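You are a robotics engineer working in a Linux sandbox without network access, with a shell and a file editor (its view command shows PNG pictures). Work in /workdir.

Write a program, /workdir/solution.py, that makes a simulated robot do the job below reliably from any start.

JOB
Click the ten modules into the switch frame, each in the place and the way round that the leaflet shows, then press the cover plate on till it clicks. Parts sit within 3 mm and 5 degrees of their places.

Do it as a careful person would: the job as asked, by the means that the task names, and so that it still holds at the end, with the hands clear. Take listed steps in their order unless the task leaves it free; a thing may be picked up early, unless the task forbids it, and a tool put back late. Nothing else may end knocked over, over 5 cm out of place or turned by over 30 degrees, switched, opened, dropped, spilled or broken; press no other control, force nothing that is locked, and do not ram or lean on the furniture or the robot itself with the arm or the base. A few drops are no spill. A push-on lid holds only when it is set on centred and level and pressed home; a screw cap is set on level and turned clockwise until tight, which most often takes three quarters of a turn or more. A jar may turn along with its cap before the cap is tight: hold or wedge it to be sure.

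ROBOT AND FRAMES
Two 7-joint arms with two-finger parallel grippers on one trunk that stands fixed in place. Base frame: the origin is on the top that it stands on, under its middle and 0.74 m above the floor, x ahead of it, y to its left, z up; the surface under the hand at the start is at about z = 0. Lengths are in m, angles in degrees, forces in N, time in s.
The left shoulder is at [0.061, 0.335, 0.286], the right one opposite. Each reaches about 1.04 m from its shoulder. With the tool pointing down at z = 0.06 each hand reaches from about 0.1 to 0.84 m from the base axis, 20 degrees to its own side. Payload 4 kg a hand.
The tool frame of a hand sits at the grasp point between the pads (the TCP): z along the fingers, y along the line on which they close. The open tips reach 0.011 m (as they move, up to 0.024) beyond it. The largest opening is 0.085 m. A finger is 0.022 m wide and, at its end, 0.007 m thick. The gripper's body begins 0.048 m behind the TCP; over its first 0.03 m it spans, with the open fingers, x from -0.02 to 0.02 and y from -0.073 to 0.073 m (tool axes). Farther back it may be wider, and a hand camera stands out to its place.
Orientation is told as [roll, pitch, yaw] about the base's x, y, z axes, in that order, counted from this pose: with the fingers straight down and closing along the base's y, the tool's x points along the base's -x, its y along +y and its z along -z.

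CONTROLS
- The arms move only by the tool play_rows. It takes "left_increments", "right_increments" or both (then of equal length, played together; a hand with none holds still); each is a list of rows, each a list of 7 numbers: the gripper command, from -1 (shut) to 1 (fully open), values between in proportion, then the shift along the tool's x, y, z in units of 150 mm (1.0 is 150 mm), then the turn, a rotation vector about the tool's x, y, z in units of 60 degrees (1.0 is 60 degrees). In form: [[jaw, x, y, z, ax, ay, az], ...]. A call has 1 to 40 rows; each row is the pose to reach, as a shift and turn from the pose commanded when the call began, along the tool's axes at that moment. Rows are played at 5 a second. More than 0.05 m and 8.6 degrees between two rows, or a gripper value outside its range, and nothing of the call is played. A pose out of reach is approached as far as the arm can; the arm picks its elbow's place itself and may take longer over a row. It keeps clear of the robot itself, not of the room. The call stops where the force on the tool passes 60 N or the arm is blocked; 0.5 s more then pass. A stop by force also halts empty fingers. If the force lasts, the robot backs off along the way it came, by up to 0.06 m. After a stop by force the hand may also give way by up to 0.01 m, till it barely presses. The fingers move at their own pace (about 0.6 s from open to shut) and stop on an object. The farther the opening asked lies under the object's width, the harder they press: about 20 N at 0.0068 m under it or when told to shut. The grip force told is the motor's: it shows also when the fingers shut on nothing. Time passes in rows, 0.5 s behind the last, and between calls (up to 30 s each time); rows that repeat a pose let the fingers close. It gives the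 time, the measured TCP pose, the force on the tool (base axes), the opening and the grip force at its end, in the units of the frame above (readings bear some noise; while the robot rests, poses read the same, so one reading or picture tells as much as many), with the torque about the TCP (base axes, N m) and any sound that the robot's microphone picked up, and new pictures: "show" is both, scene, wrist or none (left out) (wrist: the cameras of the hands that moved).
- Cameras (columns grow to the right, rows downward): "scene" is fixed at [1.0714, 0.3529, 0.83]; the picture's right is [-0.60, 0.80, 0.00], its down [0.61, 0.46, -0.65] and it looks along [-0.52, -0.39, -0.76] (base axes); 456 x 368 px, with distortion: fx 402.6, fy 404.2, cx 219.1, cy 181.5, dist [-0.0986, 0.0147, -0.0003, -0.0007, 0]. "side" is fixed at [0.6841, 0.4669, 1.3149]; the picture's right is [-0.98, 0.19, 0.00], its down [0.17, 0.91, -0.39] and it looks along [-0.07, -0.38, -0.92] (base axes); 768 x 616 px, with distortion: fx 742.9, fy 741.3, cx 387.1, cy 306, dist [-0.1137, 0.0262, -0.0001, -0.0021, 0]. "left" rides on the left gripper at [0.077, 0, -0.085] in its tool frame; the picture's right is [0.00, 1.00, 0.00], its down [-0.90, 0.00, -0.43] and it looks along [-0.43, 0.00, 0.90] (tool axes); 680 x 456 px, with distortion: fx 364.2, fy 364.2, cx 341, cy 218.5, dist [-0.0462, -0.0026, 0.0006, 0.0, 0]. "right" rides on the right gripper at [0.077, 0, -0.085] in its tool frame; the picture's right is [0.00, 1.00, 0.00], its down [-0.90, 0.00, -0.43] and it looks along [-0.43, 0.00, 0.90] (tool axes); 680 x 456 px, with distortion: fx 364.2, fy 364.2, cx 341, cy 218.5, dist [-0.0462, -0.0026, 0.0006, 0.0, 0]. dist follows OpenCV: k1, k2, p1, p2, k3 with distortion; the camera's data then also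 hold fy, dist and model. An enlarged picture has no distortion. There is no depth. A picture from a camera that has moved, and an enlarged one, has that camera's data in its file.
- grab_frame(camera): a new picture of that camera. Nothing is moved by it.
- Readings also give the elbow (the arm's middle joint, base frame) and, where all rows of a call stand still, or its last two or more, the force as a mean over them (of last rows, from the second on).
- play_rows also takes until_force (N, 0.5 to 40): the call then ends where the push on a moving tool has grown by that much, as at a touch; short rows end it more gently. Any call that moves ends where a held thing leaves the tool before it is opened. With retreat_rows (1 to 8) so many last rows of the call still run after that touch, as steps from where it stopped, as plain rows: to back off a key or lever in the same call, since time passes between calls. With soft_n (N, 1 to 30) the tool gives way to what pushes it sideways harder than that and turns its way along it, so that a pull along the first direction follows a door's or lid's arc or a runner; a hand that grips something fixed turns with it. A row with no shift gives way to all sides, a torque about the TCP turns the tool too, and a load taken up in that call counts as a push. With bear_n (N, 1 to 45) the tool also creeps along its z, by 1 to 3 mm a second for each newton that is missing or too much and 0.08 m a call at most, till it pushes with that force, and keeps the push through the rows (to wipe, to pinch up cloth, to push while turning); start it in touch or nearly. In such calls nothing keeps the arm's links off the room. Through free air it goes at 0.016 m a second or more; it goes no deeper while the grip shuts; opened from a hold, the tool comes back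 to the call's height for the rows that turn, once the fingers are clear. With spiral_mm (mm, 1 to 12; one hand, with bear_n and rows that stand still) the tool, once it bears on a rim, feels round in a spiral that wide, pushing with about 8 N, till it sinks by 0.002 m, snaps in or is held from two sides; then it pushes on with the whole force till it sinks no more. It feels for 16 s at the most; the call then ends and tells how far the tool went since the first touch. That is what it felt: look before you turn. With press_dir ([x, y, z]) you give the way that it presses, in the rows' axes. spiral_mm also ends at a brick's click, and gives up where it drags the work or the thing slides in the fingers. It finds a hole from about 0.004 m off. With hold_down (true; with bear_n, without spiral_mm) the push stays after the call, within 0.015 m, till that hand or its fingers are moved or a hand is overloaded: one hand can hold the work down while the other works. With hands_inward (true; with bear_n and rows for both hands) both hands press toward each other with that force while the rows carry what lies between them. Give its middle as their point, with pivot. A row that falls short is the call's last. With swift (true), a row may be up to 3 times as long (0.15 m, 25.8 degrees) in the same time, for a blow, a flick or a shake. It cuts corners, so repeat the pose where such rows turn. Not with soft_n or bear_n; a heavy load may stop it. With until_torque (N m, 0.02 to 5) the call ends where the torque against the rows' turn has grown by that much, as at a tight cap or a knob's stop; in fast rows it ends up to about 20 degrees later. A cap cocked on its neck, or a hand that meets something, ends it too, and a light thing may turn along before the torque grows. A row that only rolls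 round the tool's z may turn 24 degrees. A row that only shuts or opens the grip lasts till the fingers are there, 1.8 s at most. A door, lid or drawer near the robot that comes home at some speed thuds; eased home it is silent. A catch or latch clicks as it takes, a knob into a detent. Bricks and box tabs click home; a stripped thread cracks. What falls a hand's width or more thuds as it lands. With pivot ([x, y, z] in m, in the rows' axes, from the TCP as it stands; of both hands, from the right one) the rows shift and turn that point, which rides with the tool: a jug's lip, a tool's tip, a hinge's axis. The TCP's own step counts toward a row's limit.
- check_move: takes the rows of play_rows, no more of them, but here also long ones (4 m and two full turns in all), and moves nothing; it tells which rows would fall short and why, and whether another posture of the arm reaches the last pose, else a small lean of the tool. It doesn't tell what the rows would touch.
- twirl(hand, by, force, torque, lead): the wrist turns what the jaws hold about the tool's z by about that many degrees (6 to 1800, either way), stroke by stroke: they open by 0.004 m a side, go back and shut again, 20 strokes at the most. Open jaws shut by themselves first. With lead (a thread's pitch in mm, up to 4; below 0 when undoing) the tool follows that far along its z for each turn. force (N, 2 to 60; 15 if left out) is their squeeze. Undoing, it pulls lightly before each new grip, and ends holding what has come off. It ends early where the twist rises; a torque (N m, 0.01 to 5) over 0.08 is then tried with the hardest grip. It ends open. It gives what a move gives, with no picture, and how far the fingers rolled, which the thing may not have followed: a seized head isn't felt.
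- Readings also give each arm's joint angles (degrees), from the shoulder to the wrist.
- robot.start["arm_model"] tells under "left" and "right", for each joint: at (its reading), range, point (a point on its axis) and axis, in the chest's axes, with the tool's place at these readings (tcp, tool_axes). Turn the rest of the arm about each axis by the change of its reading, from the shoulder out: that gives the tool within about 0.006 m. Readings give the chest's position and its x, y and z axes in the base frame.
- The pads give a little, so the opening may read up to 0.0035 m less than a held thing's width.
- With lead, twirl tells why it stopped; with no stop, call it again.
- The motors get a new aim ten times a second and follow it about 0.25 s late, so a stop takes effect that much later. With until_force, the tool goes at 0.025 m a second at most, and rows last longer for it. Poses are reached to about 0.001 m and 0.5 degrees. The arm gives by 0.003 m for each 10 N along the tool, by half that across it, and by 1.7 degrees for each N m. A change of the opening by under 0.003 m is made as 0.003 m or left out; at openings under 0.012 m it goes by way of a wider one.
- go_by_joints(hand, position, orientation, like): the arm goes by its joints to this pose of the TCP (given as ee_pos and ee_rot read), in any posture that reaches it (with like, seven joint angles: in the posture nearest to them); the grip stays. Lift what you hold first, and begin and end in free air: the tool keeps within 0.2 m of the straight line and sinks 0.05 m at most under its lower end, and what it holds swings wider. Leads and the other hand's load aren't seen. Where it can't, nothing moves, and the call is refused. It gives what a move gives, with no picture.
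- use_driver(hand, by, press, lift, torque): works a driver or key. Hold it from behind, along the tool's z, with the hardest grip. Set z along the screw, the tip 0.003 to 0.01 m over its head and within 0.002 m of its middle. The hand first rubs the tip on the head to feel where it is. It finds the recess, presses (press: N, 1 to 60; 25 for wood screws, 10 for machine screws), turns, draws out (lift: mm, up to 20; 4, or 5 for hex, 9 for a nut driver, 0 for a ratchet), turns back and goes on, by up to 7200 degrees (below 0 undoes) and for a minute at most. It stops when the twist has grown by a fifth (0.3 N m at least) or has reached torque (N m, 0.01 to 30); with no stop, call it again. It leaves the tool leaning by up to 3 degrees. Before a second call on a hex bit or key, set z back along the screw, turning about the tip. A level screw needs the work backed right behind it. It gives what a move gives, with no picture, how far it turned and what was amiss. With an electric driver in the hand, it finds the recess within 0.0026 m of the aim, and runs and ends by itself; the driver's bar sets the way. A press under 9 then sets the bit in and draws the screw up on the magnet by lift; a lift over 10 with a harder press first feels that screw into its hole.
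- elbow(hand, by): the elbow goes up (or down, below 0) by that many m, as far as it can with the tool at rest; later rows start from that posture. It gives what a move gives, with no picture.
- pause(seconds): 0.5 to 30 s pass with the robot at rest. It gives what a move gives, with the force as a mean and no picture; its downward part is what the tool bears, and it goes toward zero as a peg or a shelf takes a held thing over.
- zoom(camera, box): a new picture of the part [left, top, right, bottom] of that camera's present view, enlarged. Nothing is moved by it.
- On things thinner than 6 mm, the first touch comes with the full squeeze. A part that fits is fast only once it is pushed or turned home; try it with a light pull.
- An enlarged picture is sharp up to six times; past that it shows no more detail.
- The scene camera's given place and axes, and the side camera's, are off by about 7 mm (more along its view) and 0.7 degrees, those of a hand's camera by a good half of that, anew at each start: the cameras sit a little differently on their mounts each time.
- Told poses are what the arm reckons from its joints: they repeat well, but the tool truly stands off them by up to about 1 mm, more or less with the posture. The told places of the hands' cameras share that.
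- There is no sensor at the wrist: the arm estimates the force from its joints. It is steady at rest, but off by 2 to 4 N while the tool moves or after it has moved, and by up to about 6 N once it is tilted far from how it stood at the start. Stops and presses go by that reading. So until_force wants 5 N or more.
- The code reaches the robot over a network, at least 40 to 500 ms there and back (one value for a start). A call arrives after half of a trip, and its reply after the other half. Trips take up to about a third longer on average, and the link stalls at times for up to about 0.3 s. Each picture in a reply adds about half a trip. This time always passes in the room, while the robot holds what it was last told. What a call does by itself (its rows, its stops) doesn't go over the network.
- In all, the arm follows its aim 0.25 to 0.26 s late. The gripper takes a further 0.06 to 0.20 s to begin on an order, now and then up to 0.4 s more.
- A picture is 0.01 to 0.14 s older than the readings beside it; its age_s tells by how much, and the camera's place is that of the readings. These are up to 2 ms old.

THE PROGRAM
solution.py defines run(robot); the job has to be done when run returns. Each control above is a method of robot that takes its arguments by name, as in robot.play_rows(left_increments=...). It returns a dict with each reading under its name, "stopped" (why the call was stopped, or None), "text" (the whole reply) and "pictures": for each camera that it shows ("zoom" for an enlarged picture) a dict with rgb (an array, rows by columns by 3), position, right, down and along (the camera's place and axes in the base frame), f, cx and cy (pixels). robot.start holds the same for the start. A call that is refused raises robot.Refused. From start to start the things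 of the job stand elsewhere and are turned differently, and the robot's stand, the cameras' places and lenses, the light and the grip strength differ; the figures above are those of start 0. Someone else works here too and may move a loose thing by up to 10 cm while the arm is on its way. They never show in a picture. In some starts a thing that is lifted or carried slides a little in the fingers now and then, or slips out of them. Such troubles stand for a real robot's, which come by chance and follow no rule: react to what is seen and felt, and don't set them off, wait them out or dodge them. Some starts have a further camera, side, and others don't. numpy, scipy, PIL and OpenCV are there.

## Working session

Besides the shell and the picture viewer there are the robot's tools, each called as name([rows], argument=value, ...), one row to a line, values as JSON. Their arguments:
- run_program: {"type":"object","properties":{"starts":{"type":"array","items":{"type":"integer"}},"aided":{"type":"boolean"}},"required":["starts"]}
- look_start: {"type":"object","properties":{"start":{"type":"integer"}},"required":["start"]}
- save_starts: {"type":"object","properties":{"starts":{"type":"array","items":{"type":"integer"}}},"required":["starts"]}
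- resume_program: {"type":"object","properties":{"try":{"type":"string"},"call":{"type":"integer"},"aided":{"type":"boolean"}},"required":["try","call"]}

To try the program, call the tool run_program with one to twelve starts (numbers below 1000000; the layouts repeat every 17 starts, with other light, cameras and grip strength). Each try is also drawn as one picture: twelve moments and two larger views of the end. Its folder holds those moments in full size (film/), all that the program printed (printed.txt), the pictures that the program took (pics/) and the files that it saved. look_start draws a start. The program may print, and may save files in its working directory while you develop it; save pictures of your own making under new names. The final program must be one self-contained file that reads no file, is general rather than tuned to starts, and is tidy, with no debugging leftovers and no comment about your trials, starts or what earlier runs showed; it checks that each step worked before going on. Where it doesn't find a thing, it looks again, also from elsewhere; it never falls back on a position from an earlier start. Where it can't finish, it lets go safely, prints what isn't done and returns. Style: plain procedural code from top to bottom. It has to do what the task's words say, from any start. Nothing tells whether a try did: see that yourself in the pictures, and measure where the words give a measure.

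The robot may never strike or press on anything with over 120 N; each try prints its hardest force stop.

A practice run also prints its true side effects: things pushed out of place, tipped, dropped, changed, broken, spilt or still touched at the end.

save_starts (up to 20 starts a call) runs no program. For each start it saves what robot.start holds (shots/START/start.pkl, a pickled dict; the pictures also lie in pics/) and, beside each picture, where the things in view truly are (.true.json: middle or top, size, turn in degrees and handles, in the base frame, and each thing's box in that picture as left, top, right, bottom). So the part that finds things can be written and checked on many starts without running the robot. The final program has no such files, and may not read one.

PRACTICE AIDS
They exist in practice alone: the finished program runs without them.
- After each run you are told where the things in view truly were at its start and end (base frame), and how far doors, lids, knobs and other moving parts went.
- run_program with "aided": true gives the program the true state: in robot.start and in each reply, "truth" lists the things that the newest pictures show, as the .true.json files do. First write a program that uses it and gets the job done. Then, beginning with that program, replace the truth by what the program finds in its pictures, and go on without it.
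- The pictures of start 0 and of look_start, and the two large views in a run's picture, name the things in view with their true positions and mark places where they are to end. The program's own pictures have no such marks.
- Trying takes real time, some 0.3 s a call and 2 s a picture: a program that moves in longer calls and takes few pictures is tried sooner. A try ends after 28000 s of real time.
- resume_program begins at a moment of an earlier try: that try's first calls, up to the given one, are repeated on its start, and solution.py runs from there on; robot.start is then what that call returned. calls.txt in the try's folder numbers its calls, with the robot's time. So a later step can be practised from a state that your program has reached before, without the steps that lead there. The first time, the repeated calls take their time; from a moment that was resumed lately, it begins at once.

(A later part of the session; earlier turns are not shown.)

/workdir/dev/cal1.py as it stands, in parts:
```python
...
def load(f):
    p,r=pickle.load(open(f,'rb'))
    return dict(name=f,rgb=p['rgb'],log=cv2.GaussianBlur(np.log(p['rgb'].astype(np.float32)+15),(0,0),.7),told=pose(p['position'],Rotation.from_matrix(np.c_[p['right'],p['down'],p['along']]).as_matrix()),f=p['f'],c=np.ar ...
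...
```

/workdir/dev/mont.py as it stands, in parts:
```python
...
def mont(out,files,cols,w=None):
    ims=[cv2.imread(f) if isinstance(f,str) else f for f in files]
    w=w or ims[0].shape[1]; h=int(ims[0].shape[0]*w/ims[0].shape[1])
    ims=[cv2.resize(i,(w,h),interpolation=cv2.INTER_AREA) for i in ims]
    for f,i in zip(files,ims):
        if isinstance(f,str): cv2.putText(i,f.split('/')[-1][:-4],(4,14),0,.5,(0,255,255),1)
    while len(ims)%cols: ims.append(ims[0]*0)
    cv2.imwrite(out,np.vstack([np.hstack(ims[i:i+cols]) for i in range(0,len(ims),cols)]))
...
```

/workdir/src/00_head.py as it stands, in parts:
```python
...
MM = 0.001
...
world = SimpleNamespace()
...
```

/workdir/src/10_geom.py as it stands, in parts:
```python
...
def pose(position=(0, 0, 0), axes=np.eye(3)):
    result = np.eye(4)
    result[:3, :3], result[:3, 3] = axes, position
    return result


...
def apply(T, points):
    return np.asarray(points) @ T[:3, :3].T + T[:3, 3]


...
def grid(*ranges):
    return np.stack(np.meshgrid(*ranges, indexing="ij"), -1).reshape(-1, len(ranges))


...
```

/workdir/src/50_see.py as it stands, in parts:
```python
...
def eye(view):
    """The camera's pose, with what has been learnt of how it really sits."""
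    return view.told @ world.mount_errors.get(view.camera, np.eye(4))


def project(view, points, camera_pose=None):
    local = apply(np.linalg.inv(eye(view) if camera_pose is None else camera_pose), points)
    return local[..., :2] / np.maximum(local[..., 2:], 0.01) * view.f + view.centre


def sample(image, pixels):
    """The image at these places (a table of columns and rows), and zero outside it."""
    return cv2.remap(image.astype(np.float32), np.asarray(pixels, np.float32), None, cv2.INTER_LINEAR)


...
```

```bash
cd /workdir && cat src/62_survey.py src/70_handle.py src/90_run.py
```

```text
# ---------------------------------------------------------------- the survey

def cells_in(blocks, margin):
    """The map cells under these blocks or within the margin of them."""
    mask = np.zeros(CELLS.shape[:2], np.uint8)
    for corners in block_corners([(T, half + margin) for T, half in blocks]):
        indices = ((corners[:, :2] - CELLS[0, 0]) / CELL).round().astype(np.int32)
        cv2.fillConvexPoly(mask, cv2.convexHull(np.ascontiguousarray(indices[:, ::-1])), 1)
    return mask > 0


def work_area():
    """The cells of the bench that a hand can reach."""
    reach = np.min([np.linalg.norm(CELLS - arm.shoulder[:2], axis=2) for arm in world.arms.values()], 0)
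    taken = [block(world.wall, (-2, -0.03, 0), (2, 1, 0)),
             block(world.leaflet, (-LEAFLET_WIDTH / 2, 0, 0), (LEAFLET_WIDTH / 2, LEAFLET_DEPTH, 0))]
    taken += [beam(a, b, radius) for a, b, radius in stand() if a[2] == 0]
    return (cv2.erode(np.uint8(world.bench), np.ones((5, 5))) > 0) & (reach < 0.98) & (CELLS[..., 0] > 0) & ~cells_in(taken, 0.008)


def survey(focus):
    """Takes wide views from above, first round the focus, until all the work area has been seen.

    After each one it yields the views so far and the cells that they have seen steeply.
    """
    unseen, views = work_area(), []
    seen = np.zeros_like(unseen)
    nearness = np.exp(-np.linalg.norm(CELLS - focus[:2], axis=2) / 0.25)
    while unseen.sum() > 100:
        crowd = cv2.GaussianBlur(np.float32(unseen), (0, 0), 0.08 / CELL) * unseen * nearness
        aim = cells_at(0).reshape(-1, 3)[crowd.argmax()]
        unseen &= np.linalg.norm(CELLS - aim[:2], axis=2) > 0.08
        try:
            view = wide_view(bring_camera(aim, 0.45))
        except Setback:
            continue
        camera = eye(view)[:3, 3]
        steep = np.linalg.norm(CELLS - camera[:2], axis=2) < camera[2]
        open_pixels = view.open & ~silhouette(view, block_corners(furniture()))
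        seen |= steep & (sample(open_pixels, project(view, cells_at(0))) > 0.99)
        unseen = opened(unseen & ~seen & ~cells_in(furniture(), 0), 4)
        views.append(view)
        yield views, seen


def find_flat_part(view, shape, guess, radius):
    """The pose of the frame or cover near a rough guess, or None."""
    T = guess
    for heights, yaws, within, cell in (([0], range(-90, 90, 2), radius, 2), (range(-9, 10, 2), (-1, 0, 1), 0.008, 1)):
        guesses = [(shape, T @ flat_pose(0, 0, height * MM, yaw)) for height, yaw in grid(heights, yaws)]
        _, T = max(search(view, guesses, within, cell * MM), key=lambda result: result[0])
    T, match = fit(view, shape, T, leeway((3, 3, 3), (1, 1, 2)), reaches=(2, 1.5, 1, 0.7, 0.4))
    return T if support(match) > 0.7 and match.visible.sum() > 60 else None


def levelled(T, height):
    return flat_pose(T[0, 3], T[1, 3], height, heading(T[:, 0]))


def calibrate(hand):
    """Looks at the frame from several sides, and finds how the camera sits on the hand and where the frame is."""
    sights, guess = [], world.frame
    inward = heading(guess[:3, 3] - world.arms[hand].shoulder)
    for distance, lean, side in ((0.36, 13, 0), (0.24, 25, 90), (0.22, 45, 0), (0.24, 25, -90), (0.24, 13, 180)):
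        try:
            bring_camera(guess[:3, 3], distance, [hand], (lean, lean - 13, lean + 13), inward + side + np.arange(-40, 41, 10),
                         wish=lambda along: 3 * np.linalg.norm(along - turn(Z, inward + side) @ turn(Y, -lean) @ -Z))
        except Setback:
            continue
        view = close_view(hand, guess[:3, 3], 0.12)
        T = find_flat_part(view, FRAME, guess, 0.04)
        if T is not None:
            sights.append((view, match_edges(view, FRAME, T, 0.5 * MM, view.open)))
            guess = levelled(T, FRAME_HEIGHT)
    if len(sights) < 3:
        raise Setback("the frame was not seen well enough")
    frame_freedom, mount_freedom = leeway((20, 20, 0.1), (0, 0, 5)), leeway((4, 4, 4), (0.7, 0.7, 0.7))

    def residuals(x):
        frame, error = nudged(guess, frame_freedom @ x[:6]), nudged(pose(), mount_freedom @ x[6:])
        return np.concatenate([misfit(view, FRAME, frame, match, view.told @ error) / (2 * MM) for view, match in sights] + [x])

    x = least_squares(residuals, np.zeros(12)).x
    world.mount_errors[hand] = nudged(pose(), mount_freedom @ x[6:])
    world.frame = nudged(guess, frame_freedom @ x[:6])
    return [view for view, _ in sights]


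def with_label_in_front(frame, views):
    """The frame's pose turned so that its label, a pale strip on the board, lies toward -y."""
    pale = []
    for side in (-1, 1):
        points = apply(frame, grid(np.arange(-45, 46, 3), side * np.arange(74, 81, 2), [(BOARD_HEIGHT - FRAME_HEIGHT) / MM]) * MM)
        flags = []
        for view in views:
            pixels = [project(view, points)]
            visible = (sample(view.open, pixels)[0] > 0.99) & ~hidden(points, eye(view)[:3, 3], FRAME, frame)
            flags += list(sample(wood_pixels(view), pixels)[0][visible] < 0.5)
        pale.append(np.mean(flags) if flags else 0)
    if abs(pale[0] - pale[1]) < 0.2:
        raise Setback("the frame's label was not found")
    return frame if pale[0] > pale[1] else frame @ pose(axes=turn(Z, 180))


def find_frame():
    """Finds the frame, and on it how the hands' cameras sit."""
    for views, _ in survey(apply(world.leaflet, -0.25 * Y)):
        guess = rough_frame(views)
        if guess is not None:
            try:
                world.frame = guess
                first = working_hand()
                close_views = calibrate(first) + calibrate(other_hand(first))
                world.frame = with_label_in_front(world.frame, close_views)
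                return
            except Setback:
                world.frame = None
    raise Setback("the frame was not found")


def find_cover(views):
    """The cover's pose if these views show it, else None."""
    guess = rough_cover(views)
    if guess is None:
        return None
    hand = bring_camera(guess[:3, 3], 0.33, leans=(13, 25, 38, 50))
    T = find_flat_part(close_view(hand, guess[:3, 3], 0.14), COVER, guess, 0.04)
    return None if T is None else levelled(T, T[2, 3])


def blobs(views, seen):
    """What stands on the seen cells of the bench beside the known things, as blocks."""
    known = furniture()[:1] + furniture()[2:] + [module_block(module) for module in world.modules]
    _, solid = bench_map(views, 0.012, block_corners([(T, half + 0.003) for T, half in known]))
    solid = opened(solid & seen & work_area() & ~cells_in(furniture(), 0), 3)
    count, labels = cv2.connectedComponents(np.uint8(solid))
    found = []
    for label in range(1, count):
        middle, size, yaw = cv2.minAreaRect(np.float32(CELLS[labels == label]))
        if np.sum(labels == label) >= 20:
            half = np.array(size) / 2 + CELL
            found.append(block(flat_pose(*middle, 0, yaw), (*-half, 0), (*half, 0.04)))
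    return found


def judge_module(view, shape, T, match):
    """How well a module at T explains the picture: edges all round it, no wood inside, and wood outside."""
    mask = silhouette(view, [apply(T, corners) for corners in shape["corners"]])
    sides = [sample(mask, [match.pixels + side * 0.8 * MM * match.scale * match.normals])[0] > 0.5 for side in (-1, 1)]
    rim = match.visible & (sides[0] != sides[1])
    round_it = np.mean(np.minimum(match.weights[rim] / 0.6, 1)) if rim.sum() > 12 else 0
    depth = cv2.distanceTransform(mask, cv2.DIST_L2, 3) - cv2.distanceTransform(1 - mask, cv2.DIST_L2, 3)
    depth, wood = depth / match.scale / MM, wood_pixels(view)
    inside = share(wood, (depth > 1) & (view.open > 0))
    outside = share(wood, (depth < -1) & (depth > -4) & (view.open > 0))
    return round_it - 2 * inside, 0.5 * outside + 0.3 * support(match)


def find_module(view, point, radius=0.025):
    """The module that lies within the radius of this point of the bench, or None."""
    states = [(double, way, flat_pose(*point[:2], 0, yaw) @ rest) for (double, way), rest in REST.items()
              for yaw in range(0, 180 if way in ("upright", "face") else 360, 8)]
    covers = block_corners(furniture()[:1] + furniture()[2:])
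    results = search(view, [(MODULE[double], T) for double, _, T in states], radius, 1.2 * MM, covers)
    tried, choices = [], []
    for index in np.argsort([-score for score, _ in results]):
        (double, way, _), T = states[index], results[index][1]
        if len(tried) < 16 and not any(state == (double, way) and apart(T, other)[1] < 20 for state, other in tried):
            tried.append(((double, way), T))
            T, match = fit(view, MODULE[double], T, leeway((3, 3, 0.5), (0.2, 0.2, 5)), covers=covers)
            likeness, bonus = judge_module(view, MODULE[double], T, match)
            usual = way == "upright" or (way == "side" and not double)
            choices.append((likeness + bonus + 0.1 * usual,
                            SimpleNamespace(pose=T, double=double, way=way, kind=None, slot=None, failures=0)))
    score, module = max(choices, key=lambda choice: choice[0])
    return module if score > 1.4 else None


def middle_of(module):
    return apply(module.pose, Z * FLANGE_HIGH / 2)


def find_modules(views, seen):
    """Looks closely at each unknown thing in these views; what is no module counts as clutter."""
    world.clutter = blobs(views, seen)
    waiting = [thing for thing in world.clutter if thing[1].max() < 0.06]
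    while waiting:
        hand = working_hand()
        waiting.sort(key=lambda thing: not sees(hand, thing[0][:3, 3]))
        thing = waiting.pop(0)
        point = thing[0][:3, 3] * [1, 1, 0.6]
        if not sees(hand, point):
            hand = bring_camera(point, 0.4)
        module = find_module(close_view(hand, point, 0.055), point)
        if module and all(np.linalg.norm(middle_of(module) - middle_of(other)) > 0.018 for other in world.modules):
            world.modules.append(module)
            world.clutter = [other for other in world.clutter if other is not thing]


def sees(hand, point, module=None):
    """Whether the hand's camera, where it is now, has a steep and open view of the point, or the module there."""
    camera = world.cameras[hand]
    T = tool(hand) @ camera.mount
    local, ray = apply(np.linalg.inv(T), point), T[:3, 3] - point
    pixel = local[:2] / local[2] * camera.f + camera.centre
    line = np.linspace([*point + 0.05 * ray / np.linalg.norm(ray), 0.025], [*point + 0.9 * ray, 0.01], 12)
    return (local[2] > 0 and ray[2] > 0.8 * np.linalg.norm(ray) and np.all(pixel > 60) and pixel[0] < camera.size[0] - 60
            and pixel[1] < camera.centre[1] + 30 and clearance(line, obstacles(hand, module)) > 0)


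def find_parts(focus):
    """Surveys the bench until the cover and all ten modules are known."""
    for views, seen in survey(focus):
        correct_leaflet(views)
        if world.cover is None:
            world.cover = find_cover(views)
        find_modules(views, seen)
        world.bare = world.bare & ~seen | bench_map(views, 0.012)[0] & seen
        if world.cover is not None and len(world.modules) >= 10:
            return


# ---------------------------------------------------------------- picking modules up and setting them down

STAND_OFF = 0.06  # from here the hand looks at what it is about to take, and here it arrives with what it brings
PAD_HALF_WIDTH = 11 * MM
HALF_TURN = pose(axes=turn(Z, 180))


def holds(module):
    """The ways to hold a module as it lies: the closing axis, the point for the fingertips and the width."""
    wider = 2 * WIDER * module.double
    ends, sides, depth = (Y, 26.5, 44.6), (X, 26.5, 22 + wider), (Z, 16.5, 33 + 5 * module.double)
    ways = {"upright": (ends, sides), "side": (ends, depth), "end": (sides, depth),
            "face": ((Y, 11, 38), (X, 11, 18.6 + wider))}
    return [(axis, Z * height * MM, width * MM) for axis, height, width in ways[module.way]]


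def grips(module, hold, tilts, floor):
    """Grips for one hold, tilted about its closing axis, with the fingertips as deep as this height allows.

    A grip is the tool's pose in the module's frame, the width held, and a cost for its tilt.
    """
    axis, point, width = hold
    closing, tips = module.pose[:3, :3] @ axis, apply(module.pose, point)
    level = np.cross(closing, -Z) / np.linalg.norm(closing[:2])
    for tilt, flip in grid(tilts, (0, 180)):
        axes = np.c_[level, closing, np.cross(level, closing)] @ turn(Z, flip) @ turn(Y, tilt)
        deeper = min(6 * MM, (tips[2] - PAD_HALF_WIDTH * abs(axes[2, 0]) - floor) / -axes[2, 2])
        T = pose(tips + axes[:, 2] * (deeper - tip_depth(width)), axes)
        yield SimpleNamespace(pose=np.linalg.inv(module.pose) @ T, width=width, tilt=tilt)


def backed_off(T, distance=STAND_OFF):
    return T @ pose((0, 0, -distance))


def reach_cost(hand, T, before, blocks, near):
    """The posture for the pose before T, and the cost of going there from near and on to T."""
    posture, cost = best_posture(hand, T, blocks, near)
    if cost == np.inf:
        return None, np.inf
    first, more = best_posture(hand, before, blocks, posture)
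    if more == np.inf or np.abs(first - posture).max() > 35:
        return None, np.inf
    return first, cost + more / 2


def finger_room(T, width, blocks):
    """The opening to use round a thing of this width at T, and a cost that grows as the room for the hand shrinks."""
    poses = np.array([backed_off(T, distance) for distance in (0, 0.012, 0.03, STAND_OFF)] + [shifted(T, 0.03 * Z)])
    for spare, cost in ((0.015, 0), (0.008, 2)):
        balls = hand_balls(width + spare)
        balls[balls[:, 3] > 0.01, 3] += 0.006
        if clearance(placed(poses, balls), blocks).min() > 0.002:
            return width + spare, cost
    return None, np.inf


def pick_choices(module, all_grips):
    """The hands and grips that can take the module, the easiest first."""
    choices = []
    for hand in HANDS:
        blocks = obstacles(hand, module)
        for grip in all_grips:
            T = module.pose @ grip.pose
            gap, cost = finger_room(T, grip.width, blocks)
            if gap:
                posture, more = reach_cost(hand, T, backed_off(T), blocks, joints(hand))
                cost += more + 1.0 * (hand in world.parked) + world.random.uniform(0, 2 * module.failures)
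                choices.append(SimpleNamespace(cost=cost, hand=hand, grip=grip, gap=gap, posture=posture, blocks=blocks))
    return sorted((choice for choice in choices if choice.cost < np.inf), key=lambda choice: choice.cost)


def free_spots(hand, module, count=10):
    """Bare places on the bench, near the frame and in easy reach of the hand, each with a cost."""
    things = furniture() + world.clutter + [module_block(other) for other in world.modules if other is not module]
    bare = (world.bare | cells_in([module_block(module)], 0.015)) & work_area() & ~cells_in(things, 0)
    room = cv2.distanceTransform(np.uint8(bare), cv2.DIST_L2, 5) * CELL
    reach = np.linalg.norm(CELLS - world.arms[hand].shoulder[:2], axis=2)
    costs = (4 * np.linalg.norm(CELLS - world.frame[:2, 3], axis=2) + 15 * np.maximum(np.abs(reach - 0.48) - 0.08, 0)
             + 40 * np.maximum(0.08 - room, 0) + np.where(room < 0.045, np.inf, 0))
    spots = []
    while len(spots) < count and costs.min() < np.inf:
        spot = CELLS.reshape(-1, 2)[costs.argmin()]
        spots.append((spot, costs.min()))
        costs[np.linalg.norm(CELLS - spot, axis=2) < 0.06] = np.inf
    return spots


def standing_up_cost(hand, module, T, blocks):
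    """How hard it would be to stand the module up if it lay on its side at T."""
    lying = SimpleNamespace(pose=T, double=module.double, way="side")
    poses = [T @ grip.pose for grip in grips(lying, holds(lying)[0], (-40, 40), 3.5 * MM) if grip.pose[2, 2] < 0]
    return min(best_posture(hand, T, blocks, world.parking[hand])[1] + finger_room(T, FLANGE_LENGTH, blocks)[1] for T in poses)


def set_down_choice(module, pick, way):
    """The cheapest place and turn for setting the module down this way up: cost, its pose there and the posture."""
    choices = []
    for rest in (REST[module.double, way], REST[module.double, way] @ HALF_TURN):
        tilt = np.degrees(np.arccos(-(rest @ pick.grip.pose)[2, 2].clip(-1, 1)))
        for (spot, cost), yaw in product(free_spots(pick.hand, module) if tilt < 62 else [], range(0, 360, 30)):
            target = flat_pose(*spot, 0, yaw) @ rest
            T = target @ pick.grip.pose
            cost += finger_room(T, pick.grip.width, pick.blocks)[1] + (tilt / 35) ** 2
            if cost < np.inf:
                posture, more = reach_cost(pick.hand, T, shifted(T, STAND_OFF * Z), pick.blocks, pick.posture)
                if more < np.inf and way == "side":
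                    more += standing_up_cost(pick.hand, module, target, pick.blocks)
                choices.append((cost + more, target, posture))
        if way == "upright":
            break
    return min(choices, key=lambda choice: choice[0], default=(np.inf, None, None))


def plan_move(module):
    """How to bring the module to a better place, upright if it can be: the pick, the way up, its pose and posture."""
    main, other = holds(module)
    aims = {"upright": ["upright"], "side": ["upright", "side"], "end": ["upright", "end"], "face": ["side", "face"]}
    for way, hold in product(aims[module.way], (main, other)):
        choices = []
        rest = REST[module.double, way]
        all_grips = [grip for grip in grips(module, hold, range(-50, 51, 10), 3.5 * MM)
                     if min((rest @ grip.pose)[2, 2], (rest @ HALF_TURN @ grip.pose)[2, 2]) < -0.47]
        picks = sorted(pick_choices(module, all_grips), key=lambda pick: pick.cost + (pick.grip.tilt / 35) ** 2 * (way == module.way))
        for pick in picks[:8]:
            cost, target, posture = set_down_choice(module, pick, way)
            if cost < np.inf:
                choices.append((pick.cost + (pick.grip.tilt / 35) ** 2 + cost, pick, way, target, posture))
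            if len(choices) == 3:
                break
        if choices:
            return min(choices, key=lambda choice: choice[0])[1:]
    raise Setback("no hand can move the module")


def look_again(hand, module, radius=0.012):
    """Corrects the module's pose from a close view, which it returns. A module that is not there is forgotten."""
    view = close_view(hand, middle_of(module), 0.05)
    shape, covers = MODULE[module.double], block_corners(furniture()[:1])
    turns = [nudged(module.pose, np.radians([0, 0, 0, 0, 0, yaw])) for yaw in range(-12, 13, 4)]
    starts = [module.pose, max(search(view, [(shape, T) for T in turns], radius, 0.8 * MM, covers), key=lambda result: result[0])[1]]
    fits = [fit(view, shape, T, leeway((3, 3, 0.6), (0.3, 0.3, 4)), covers=covers) for T in starts]
    likeness, T = max(((judge_module(view, shape, T, match)[0], T) for T, match in fits), key=lambda result: result[0])
    if likeness < 0.62:
        forget(module)
        raise Setback("a module is not where it was")
    module.pose = T
    return view


def forget(module):
    world.modules = [other for other in world.modules if other is not module]
    world.lost_at = middle_of(module)


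def check_hold(hand, module, width):
    if abs(opening(hand) - width) > 5 * MM:
        forget(module)
        raise Setback("the module is not between the fingers")


def pick_up(module, pick):
    """Takes the module and lifts it. Returns it as a load for travelling."""
    hand = pick.hand
    take_turn(hand)
    slide(hand, gap=pick.gap, rest=0)
    travel(hand, backed_off(module.pose @ pick.grip.pose), pick.posture)
    look_again(hand, module)
    T = module.pose @ pick.grip.pose
    if finger_room(T, pick.grip.width, pick.blocks)[0] is None:
        raise Setback("there is no room for the fingers")
    slide(hand, backed_off(T, 0.035), rest=1)
    if slide(hand, T, step=0.005, until_force=8)["stopped"]:
        forget(module)
        raise Setback("the fingers met something")
    slide(hand, gap=0, rest=0)
    check_hold(hand, module, pick.grip.width)
    held = np.linalg.inv(tool(hand)) @ module.pose
    slide(hand, shifted(tool(hand), STAND_OFF * Z), step=0.012, rest=0)
    module.pose = tool(hand) @ held
    check_hold(hand, module, pick.grip.width)
    return held


def carry(hand, module, held, T, posture):
    """Travels with the module, whose pose in the tool frame is held."""
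    load = np.c_[apply(held, np.vstack(MODULE[module.double]["corners"])), np.zeros(24)]
    width = opening(hand)
    travel(hand, T, posture, load, module)
    module.pose = tool(hand) @ held
    check_hold(hand, module, width)


def measure_held(hand, module, held, view):
    """The module's pose in the tool frame as the view shows it. It can slide and turn between the pads."""
    shape, T = MODULE[module.double], tool(hand)
    freedom = leeway((2, 1, 2), (0.7, 4, 0.7), T[:3, :3])
    best = None
    for slips in ([(0, 0, 0)], grid((-6, -3, 0, 3, 6), (0, 4, 8), (-24, -12, 0, 12, 24))):
        for x, z, angle in slips:
            about_pads = pose((x * MM, 0, 0.018 + z * MM), turn(Y, angle)) @ pose((0, 0, -0.018))
            found, match = fit(view, shape, T @ about_pads @ held, freedom, reaches=(2, 1.4, 1, 0.6, 0.4))
            score = judge_module(view, shape, found, match)[0] + support(match)
            if best is None or score > best[0]:
                best = score, found
        if best[0] > 1.6:
            break
    module.pose = best[1]
    return np.linalg.inv(T) @ best[1], best[0]


def let_go(hand, gap):
    """Opens the fingers and draws the hand back."""
    slide(hand, gap=gap, rest=0)
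    slide(hand, backed_off(tool(hand)), step=0.012, rest=1)


def set_down(hand, module, held, way, target, gap):
    held, _ = measure_held(hand, module, held, close_view(hand, middle_of(module), 0.045))
    T = target @ np.linalg.inv(held)
    slide(hand, shifted(T, 0.015 * Z), rest=1)
    slide(hand, shifted(T, -0.5 * MM * Z), step=0.004, until_force=7)
    module.pose, module.way = shifted(target, (tool(hand) - T)[:3, 3] * [1, 1, 0]), way
    let_go(hand, gap)


def move_module(module):
    """Sets the module down at a free place, upright if that can be done in one go."""
    pick, way, target, posture = plan_move(module)
    held = pick_up(module, pick)
    carry(pick.hand, module, held, shifted(target @ pick.grip.pose, STAND_OFF * Z), posture)
    set_down(pick.hand, module, held, way, target, pick.grip.width + 0.015)


# ---------------------------------------------------------------- the job

def set_up(robot):
    """Fills the world from the robot's start, and returns the start's pictures as views."""
    start = robot.start
    vars(world).update(
        robot=robot, now=dict(start), random=np.random.default_rng(1), parked=set(), cameras={}, mount_errors={},
        arms={hand: read_arm(start["arm_model"][hand], start["chest position"]) for hand in HANDS},
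        gaps=dict.fromkeys(HANDS, FULL_OPENING), wood={}, wood_counts={}, wood_colours={},
        parking={}, bare=np.zeros(CELLS.shape[:2], bool), lost_at=None, leaflet=None, wall=None, bench=None, frame=None, cover=None, modules=[], clutter=[])
    views = [make_view(camera, picture) for camera, picture in start["pictures"].items()]
    for view in views:
        learn_wood(view)
        if view.camera in HANDS:
            world.cameras[view.camera] = SimpleNamespace(mount=np.linalg.inv(tool(view.camera)) @ view.told,
                                                         f=view.f, centre=view.centre, size=view.open.shape[::-1])
    return views
```

```bash
cd /workdir && cat dev/log.py dev/x1.py dev/rp.py dev/ed.py dev/mont.py dev/build.py; ls runs shots
```

```text
import pickle, time as _time, functools, traceback, sys
DEV = SimpleNamespace(n=0, out=open('calls.pk', 'wb') if __name__ != 'replay' else None, k=0, dir='.')
def _pack(r):
    r = dict(r); r['pictures'] = {c: dict(p, rgb=cv2.imencode('.png', p['rgb'], [cv2.IMWRITE_PNG_COMPRESSION, 1])[1]) for c, p in (r.get('pictures') or {}).items()}
    return r
np.set_printoptions(legacy='1.25', suppress=True, linewidth=200)
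DEV.log = open('log.txt', 'w') if DEV.out else sys.stdout
def L(*a): print('[%d %.0fs]' % (DEV.n, world.now['t']), *a, file=DEV.log, flush=True)
def P(T): return '(%.1f %.1f %.1f | %.1f %.1f)' % (*T[:3, 3] * 1e3, heading(T[:, 0]) if abs(T[2, 0]) < .7 else heading(T[:, 1]) - 90, np.degrees(np.arccos(np.clip(abs(T[2, 2]), 0, 1))))
_command = command
def command(name, **a):
    try: r = _command(name, **a)
    except Setback as e:
        L('REFUSED', e)
        if DEV.out: pickle.dump((name, a, str(e)), DEV.out)
        raise
    DEV.n += 1
    if DEV.out: pickle.dump((name, a, _pack(r)), DEV.out); DEV.out.flush()
    extra = [l for l in r['text'].split('\n') if not l.startswith(('t:', 'left', 'right', 'chest'))]
    if name not in ('zoom', 'grab_frame') and (extra or r['stopped']): L(name, r['stopped'] and r['stopped'][:70], [e[:90] for e in extra if not e.startswith('stopped')])
    return r
def show(view, items, tag):
    im = np.uint8(np.clip(view.rgb[:, :, ::-1] * (110 / np.median(view.rgb.max(2))) ** .7, 0, 255)); im[view.open == 0] //= 2
    for shape, T, m in items:
        px, _, vis = edge_pixels(view, shape, T)
        for k, u in enumerate(px):
            if (m.visible if m else vis)[k]: cv2.circle(im, u.round().astype(int).tolist(), 1, (0, 255, 0) if m is None or m.weights[k] > .25 else (0, 0, 255), -1)
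    DEV.k += 1; cv2.imwrite('%s/v%03d_%d_%s.jpg' % (DEV.dir, DEV.n, DEV.k, tag), im)
def checkpoint(tag):
    w = {k: v for k, v in vars(world).items() if k != 'robot'}
    pickle.dump(w, open('%s/w%03d_%s.pk' % (DEV.dir, DEV.n, tag), 'wb'))
def wrap(name, after):
    f = globals()[name]
    def g(*a, **k):
        try: r = f(*a, **k)
        except Setback as e: L(name, 'SETBACK', e); raise
        after(r, *a, **k); return r
    globals()[name] = g
def _fm(r, view, point, *a, **k):
    L('module near', point[:2].round(3), r and (r.double, r.way, (middle_of(r) * 1e3).round(1), P(r.pose)), 'judged', sorted(DEV.j, key=lambda x: -x[0] - x[1])[:3]); DEV.j = []
    show(view, [(MODULE[r.double], r.pose, None)] if r else [], 'mod')
DEV.j = []
wrap('judge_module', lambda r, *a: DEV.j.append(tuple(round(float(x), 2) for x in r)))
wrap('find_module', _fm)
def _ff(r, view, shape, *a):
    m = r is not None and match_edges(view, shape, r, .0005, view.open); L('flat', r is not None and (P(r), round(support(m), 2))); show(view, [(shape, r, m)] if m else [], 'flat')
wrap('find_flat_part', _ff)
wrap('calibrate', lambda r, h: L('cal', h, P(world.frame), (world.mount_errors[h][:3, 3] * 1e3).round(2), Rotation.from_matrix(world.mount_errors[h][:3, :3]).as_rotvec(degrees=True).round(2)))
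wrap('wide_view', lambda r, h: show(r, [], 'wide'))
wrap('plan_way', lambda r, h, goal, *a, **k: len(r) > 1 and L('vias', len(r) - 1))
wrap('travel', lambda r, h, T, q, *a, **k: DEV.verbose and L('travel', h, P(T), 'q', q.round(), 'dq', np.abs(joints(h) - q).max().round(1)))
DEV.verbose = True
def begin(robot):
    if DEV.out: pickle.dump(('start', {}, _pack(robot.start)), DEV.out)

def M(m): return '%s/%s%s %s' % (m.kind, m.way, '2' if m.double else '', P(m.pose))
def _la(r, hand, m, *a):
    L('again', M(m), 'judged', DEV.j); DEV.j = []; show(r, [(MODULE[m.double], m.pose, None)], 'again')
wrap('look_again', _la)
def _mh(r, hand, m, held, view):
    d = r[0] @ np.linalg.inv(held); c = np.array([0, 0, .018])
    L('held: slip', ((apply(d, c) - c) * 1e3).round(2), Rotation.from_matrix(d[:3, :3]).as_rotvec(degrees=True).round(1), 'score %.2f' % r[1], 'gap', opening(hand), len(DEV.j)); DEV.j = []
    show(view, [(MODULE[m.double], m.pose, match_edges(view, MODULE[m.double], m.pose, .0005, view.open))], 'held')
wrap('measure_held', _mh)
wrap('plan_move', lambda r, m: L('plan_move', M(m), r[0].hand, 'tilt', r[0].grip.tilt, 'w', r[0].grip.width, 'gap', round(r[0].gap, 3), 'cost %.1f' % r[0].cost, '->', r[1], P(r[2])))
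def _sl(r, hand, T=None, *a, **k):
    if DEV.verbose: L(' slide', k, T is not None and ((tool(hand) - T)[:3, 3] * 1e3).round(1), 'z %.1f' % (tool(hand)[2, 3] * 1e3), 'F', r[hand + '_contact_force'], 'gap', opening(hand))
wrap('slide', _sl)
def run(robot):
    begin(robot)
    find_leaflet(set_up(robot))
    world.parking = {hand: parking_posture(hand) for hand in HANDS}
    find_frame(); L('frame', P(world.frame))
    find_parts(world.frame[:3, 3])
    L(len(world.modules), [(T[:2, 3].round(3), h.round(3)) for T, h in world.clutter])
    checkpoint('found')
    for k, m in enumerate(list(world.modules)):
        try:
            for _ in range(3):
                if m.way != 'upright': move_module(m)
            h = working_hand()
            if not sees(h, middle_of(m), m): h = bring_camera(middle_of(m), 0.22)
            v = look_again(h, m); pickle.dump((v, m, world.mount_errors, world.wood_colours, world.wood), open('face%d.pk' % k, 'wb'))
        except Setback as e:
            L('SETBACK', e); h = working_hand(); let_go(h, .07)
    checkpoint('stood')
import sys,pickle,glob,os
from build import source
exec(compile(source(),'src','exec'))
np.set_printoptions(legacy='1.25', suppress=True, linewidth=200)
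def calls(run):
    out=[]; now={}
    with open(run+'/calls.pk','rb') as f:
        while True:
            try:
                n,a,r=pickle.load(f)
                if not isinstance(r,str): r=now=dict(now,**r)
                out.append((n,a,r))
            except EOFError: return out
def unpack(r): return dict(r,pictures={c:dict(p,rgb=cv2.imdecode(p['rgb'],1)) for c,p in r['pictures'].items()})
def good(run): return [c for c in calls(run) if not isinstance(c[2],str)]
def state(run,n):
    f=[w for w in sorted(glob.glob(run+'/w*.pk')) if int(os.path.basename(w)[1:].split('_')[0])<=n] or sorted(glob.glob(run+'/w*.pk'))[:1]
    vars(world).update(pickle.load(open(f[-1],'rb')))
def view_at(C,n):
    name,a,r=C[n]; r=unpack(r); world.now=dict(r); return make_view(a['camera'],r['pictures']['zoom' if name=='zoom' else a['camera']])
def draw(view,items=()):
    im = np.uint8(np.clip(view.rgb[:, :, ::-1] * (110 / np.median(view.rgb.max(2))) ** .7, 0, 255)); im[view.open == 0] //= 2
    for shape,T in items:
        m=match_edges(view,shape,T,.0005,view.open)
        for u,v,w in zip(m.pixels,m.visible,m.weights):
            if v: cv2.circle(im,u.round().astype(int).tolist(),1,(0,255,0) if w>.25 else (0,0,255),-1)
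    return im
def sub(f,a,b):
    f='/workdir/'+f; s=open(f).read(); assert s.count(a)==1,(f,s.count(a),a); open(f,'w').write(s.replace(a,b))
import sys,cv2,numpy as np
def mont(out,files,cols,w=None):
    ims=[cv2.imread(f) if isinstance(f,str) else f for f in files]
    w=w or ims[0].shape[1]; h=int(ims[0].shape[0]*w/ims[0].shape[1])
    ims=[cv2.resize(i,(w,h),interpolation=cv2.INTER_AREA) for i in ims]
    for f,i in zip(files,ims):
        if isinstance(f,str): cv2.putText(i,f.split('/')[-1][:-4],(4,14),0,.5,(0,255,255),1)
    while len(ims)%cols: ims.append(ims[0]*0)
    cv2.imwrite(out,np.vstack([np.hstack(ims[i:i+cols]) for i in range(0,len(ims),cols)]))
if __name__=='__main__': mont(sys.argv[1],sys.argv[4:],int(sys.argv[2]),int(sys.argv[3]))
import glob,sys
def source(): return ''.join(open(f).read() for f in sorted(glob.glob('/workdir/src/*.py')))
if __name__=='__main__':
    s=source()
    for f in sys.argv[1:]: s+='\n\n'+open(f).read()
    open('/workdir/solution.py','w').write(s); print(s.count('\n'),'lines')
runs:
002_start0
003_start0
005_start0
006_start0
007_start0
008_start0
008_start16
008_start54321
009_start1
009_start16
009_start54321

shots:
0
1
10
1000
1001
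1002
11
12
13
14
15
16
17
18
19
2
3
30
33
34
35
4
5
50
54321
6
7
8
9
```

View /workdir/start0/pics/000_side.png

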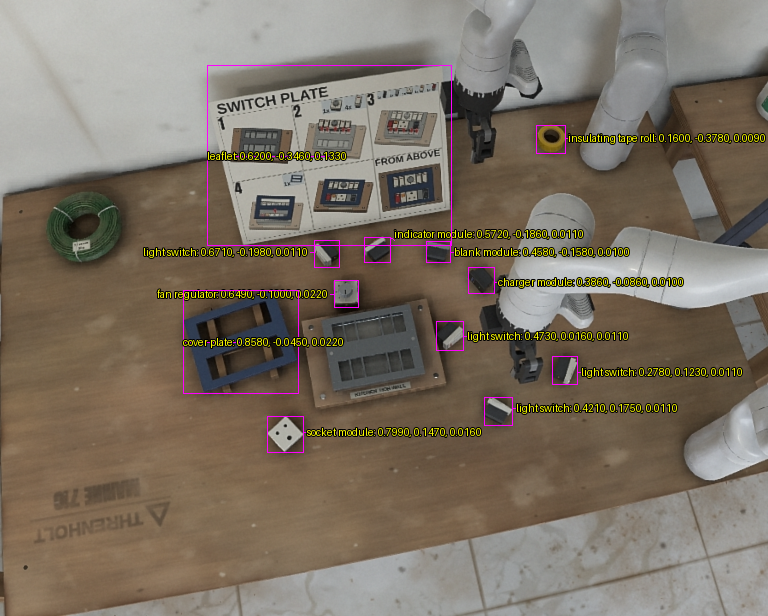

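```bash
cd /workdir && ls runs/009_start1 | tr '\n' ' ' | cut -c1-1500; echo; python3 - <<'E'
import json
d=json.load(open('shots/0/pics/000_side.true.json')) if __import__('os').path.exists('shots/0/pics/000_side.true.json') else None
import glob
print(glob.glob('shots/0/**',recursive=True))
print(json.dumps(d)[:3000])
E
```

```text
calls.pk calls.txt face0.pk face1.pk face2.pk face3.pk face5.pk face7.pk film film.png log.txt pics printed.txt solution.py v003_1_wide.jpg v005_2_flat.jpg v007_3_flat.jpg v009_4_flat.jpg v011_5_flat.jpg v013_6_flat.jpg v016_7_flat.jpg v018_8_flat.jpg v020_9_flat.jpg v022_10_flat.jpg v024_11_flat.jpg v026_12_wide.jpg v028_13_flat.jpg v030_14_mod.jpg v032_15_mod.jpg v034_16_mod.jpg v036_17_mod.jpg v038_18_mod.jpg v040_19_mod.jpg v042_20_mod.jpg v044_21_mod.jpg v046_22_mod.jpg v049_23_wide.jpg v052_24_mod.jpg v054_25_wide.jpg v056_26_mod.jpg v058_27_mod.jpg v060_28_mod.jpg v062_29_wide.jpg v064_30_mod.jpg v066_31_mod.jpg v069_32_again.jpg v076_33_held.jpg v081_34_again.jpg v086_35_again.jpg v095_36_held.jpg v100_37_again.jpg v106_38_again.jpg v113_39_held.jpg v118_40_again.jpg v122_41_again.jpg v128_42_held.jpg v136_43_again.jpg v144_44_held.jpg v149_45_again.jpg v158_46_again.jpg v164_47_again.jpg v171_48_again.jpg v184_49_again.jpg v191_50_held.jpg w066_found.pk w201_stood.pk 

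['shots/0/', 'shots/0/start.pkl', 'shots/0/pics', 'shots/0/pics/000_scene.png', 'shots/0/pics/000_left.json', 'shots/0/pics/000_left.png', 'shots/0/pics/000_side.true.json', 'shots/0/pics/000_scene.json', 'shots/0/pics/000_scene.true.json', 'shots/0/pics/000_right.true.json', 'shots/0/pics/000_right.png', 'shots/0/pics/000_left.true.json', 'shots/0/pics/000_side.json', 'shots/0/pics/000_right.json', 'shots/0/pics/000_side.png']
{"time_s": 0.0, "things": [{"name": "light switch", "centre": [0.473, 0.016, 0.011], "size": [0.022, 0.045, 0.035], "yaw": -56.0, "tilt": 85, "foot_top_z": [-0.002, 0.023], "box": [436, 321, 463, 350]}, {"name": "light switch", "centre": [0.421, 0.175, 0.011], "size": [0.022, 0.045, 0.035], "yaw": 51.0, "tilt": 85, "foot_top_z": [-0.002, 0.023], "box": [484, 397, 512, 425]}, {"name": "fan regulator", "centre": [0.649, -0.1, 0.022], "size": [0.044, 0.045, 0.043], "yaw": -8.0, "tilt": 0, "foot_top_z": [0.0, 0.043], "box": [334, 280, 358, 307]}, {"name": "light switch", "centre": [0.278, 0.123, 0.011], "size": [0.022, 0.045, 0.035], "yaw": -32.0, "tilt": 85, "foot_top_z": [-0.002, 0.023], "box": [552, 356, 577, 384]}, {"name": "light switch", "centre": [0.671, -0.198, 0.011], "size": [0.022, 0.045, 0.035], "yaw": -153.0, "tilt": 85, "foot_top_z": [-0.002, 0.023], "box": [314, 240, 339, 267]}, {"name": "power switch", "centre": [0.264, -0.028, 0.011], "size": [0.022, 0.045, 0.035], "yaw": 156.0, "tilt": 85, "foot_top_z": [-0.002, 0.023]}, {"name": "indicator module", "centre": [0.572, -0.186, 0.011], "size": [0.022, 0.045, 0.034], "yaw": 115.0, "tilt": 85, "foot_top_z": [-0.002, 0.023], "box": [364, 237, 390, 262]}, {"name": "socket module", "centre": [0.799, 0.147, 0.016], "size": [0.044, 0.045, 0.031], "yaw": 34.0, "tilt": 0, "foot_top_z": [0.0, 0.031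], "box": [267, 416, 303, 452]}, {"name": "blank module", "centre": [0.458, -0.158, 0.01], "size": [0.022, 0.045, 0.031], "yaw": 66.0, "tilt": 85, "foot_top_z": [-0.002, 0.023], "box": [426, 241, 450, 262]}, {"name": "charger module", "centre": [0.386, -0.086, 0.01], "size": [0.022, 0.045, 0.031], "yaw": -154.0, "tilt": 85, "foot_top_z": [-0.002, 0.023], "box": [468, 267, 494, 293]}, {"name": "cover plate", "centre": [0.858, -0.045, 0.022], "size": [0.178, 0.148, 0.008], "yaw": -171.0, "tilt": 0, "foot_top_z": [0.018, 0.026], "box": [183, 290, 298, 393]}, {"name": "leaflet", "centre": [0.62, -0.346, 0.133], "size": [0.42, 0.193, 0.265], "yaw": -180.0, "tilt": 0, "foot_top_z": [0.0, 0.265], "box": [207, 65, 451, 245]}, {"name": "insulating tape roll", "centre": [0.16, -0.378, 0.009], "size": [0.058, 0.058, 0.018], "yaw": -180.0, "tilt": 0, "foot_top_z": [0.0, 0.018], "box": [536, 125, 565, 153]}]}
```

```bash
cd /workdir && cat > dev/faces.py <<'E'
from rp import *
import __main__; __main__.SimpleNamespace=SimpleNamespace
from mont import mont
ims=[]
for f in sorted(glob.glob('runs/009_start*/face*.pk')):
    v,m,world.mount_errors,wc,world.wood=pickle.load(open(f,'rb'))
    g=grid(np.arange(25,-25,-.25),np.arange(-25,25,.25))[:,::-1]
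    pts=apply(m.pose,np.c_[g,np.full(len(g),32)]*MM)
    im=sample(v.rgb,project(v,pts).reshape(200,200,2))
    im=np.uint8(np.clip(im/wc[v.camera]*[120,95,65],0,255))[:,:,::-1].copy()
    ray=eye(v)[:3,3]-m.pose[:3,3]
    cv2.putText(im,f[14:-3]+' %d'%np.degrees(np.arccos(ray[2]/np.linalg.norm(ray))),(2,12),0,.45,(0,255,255),1); ims.append(im)
    print(f,wc[v.camera])
mont('/tmp/f.png',ims,7)
E
python3 dev/faces.py
```

```text
runs/009_start1/face0.pk [132.67657  105.527954  85.078186]
runs/009_start1/face1.pk [132.67657  105.527954  85.078186]
runs/009_start1/face2.pk [132.67657  105.527954  85.078186]
runs/009_start1/face3.pk [132.67657  105.527954  85.078186]
runs/009_start1/face5.pk [132.67657  105.527954  85.078186]
runs/009_start1/face7.pk [119.73719  92.7437   74.43732]
runs/009_start16/face0.pk [124.97833   99.756805  76.059006]
runs/009_start16/face2.pk [124.97833   99.756805  76.059006]
runs/009_start16/face5.pk [124.97833   99.756805  76.059006]
runs/009_start16/face6.pk [124.97833   99.756805  76.059006]
runs/009_start16/face7.pk [124.97833   99.756805  76.059006]
runs/009_start16/face8.pk [124.97833   99.756805  76.059006]
runs/009_start16/face9.pk [124.97833   99.756805  76.059006]
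runs/009_start54321/face0.pk [125.22778   99.06856   75.701965]
runs/009_start54321/face1.pk [125.22778   99.06856   75.701965]
runs/009_start54321/face2.pk [125.22778   99.06856   75.701965]
runs/009_start54321/face4.pk [125.22778   99.06856   75.701965]
runs/009_start54321/face5.pk [125.22778   99.06856   75.701965]
runs/009_start54321/face6.pk [105.86951   81.523834  61.458046]
runs/009_start54321/face7.pk [105.86951   81.523834  61.458046]
runs/009_start54321/face8.pk [105.86951   81.523834  61.458046]
runs/009_start54321/face9.pk [105.86951   81.523834  61.458046]
```

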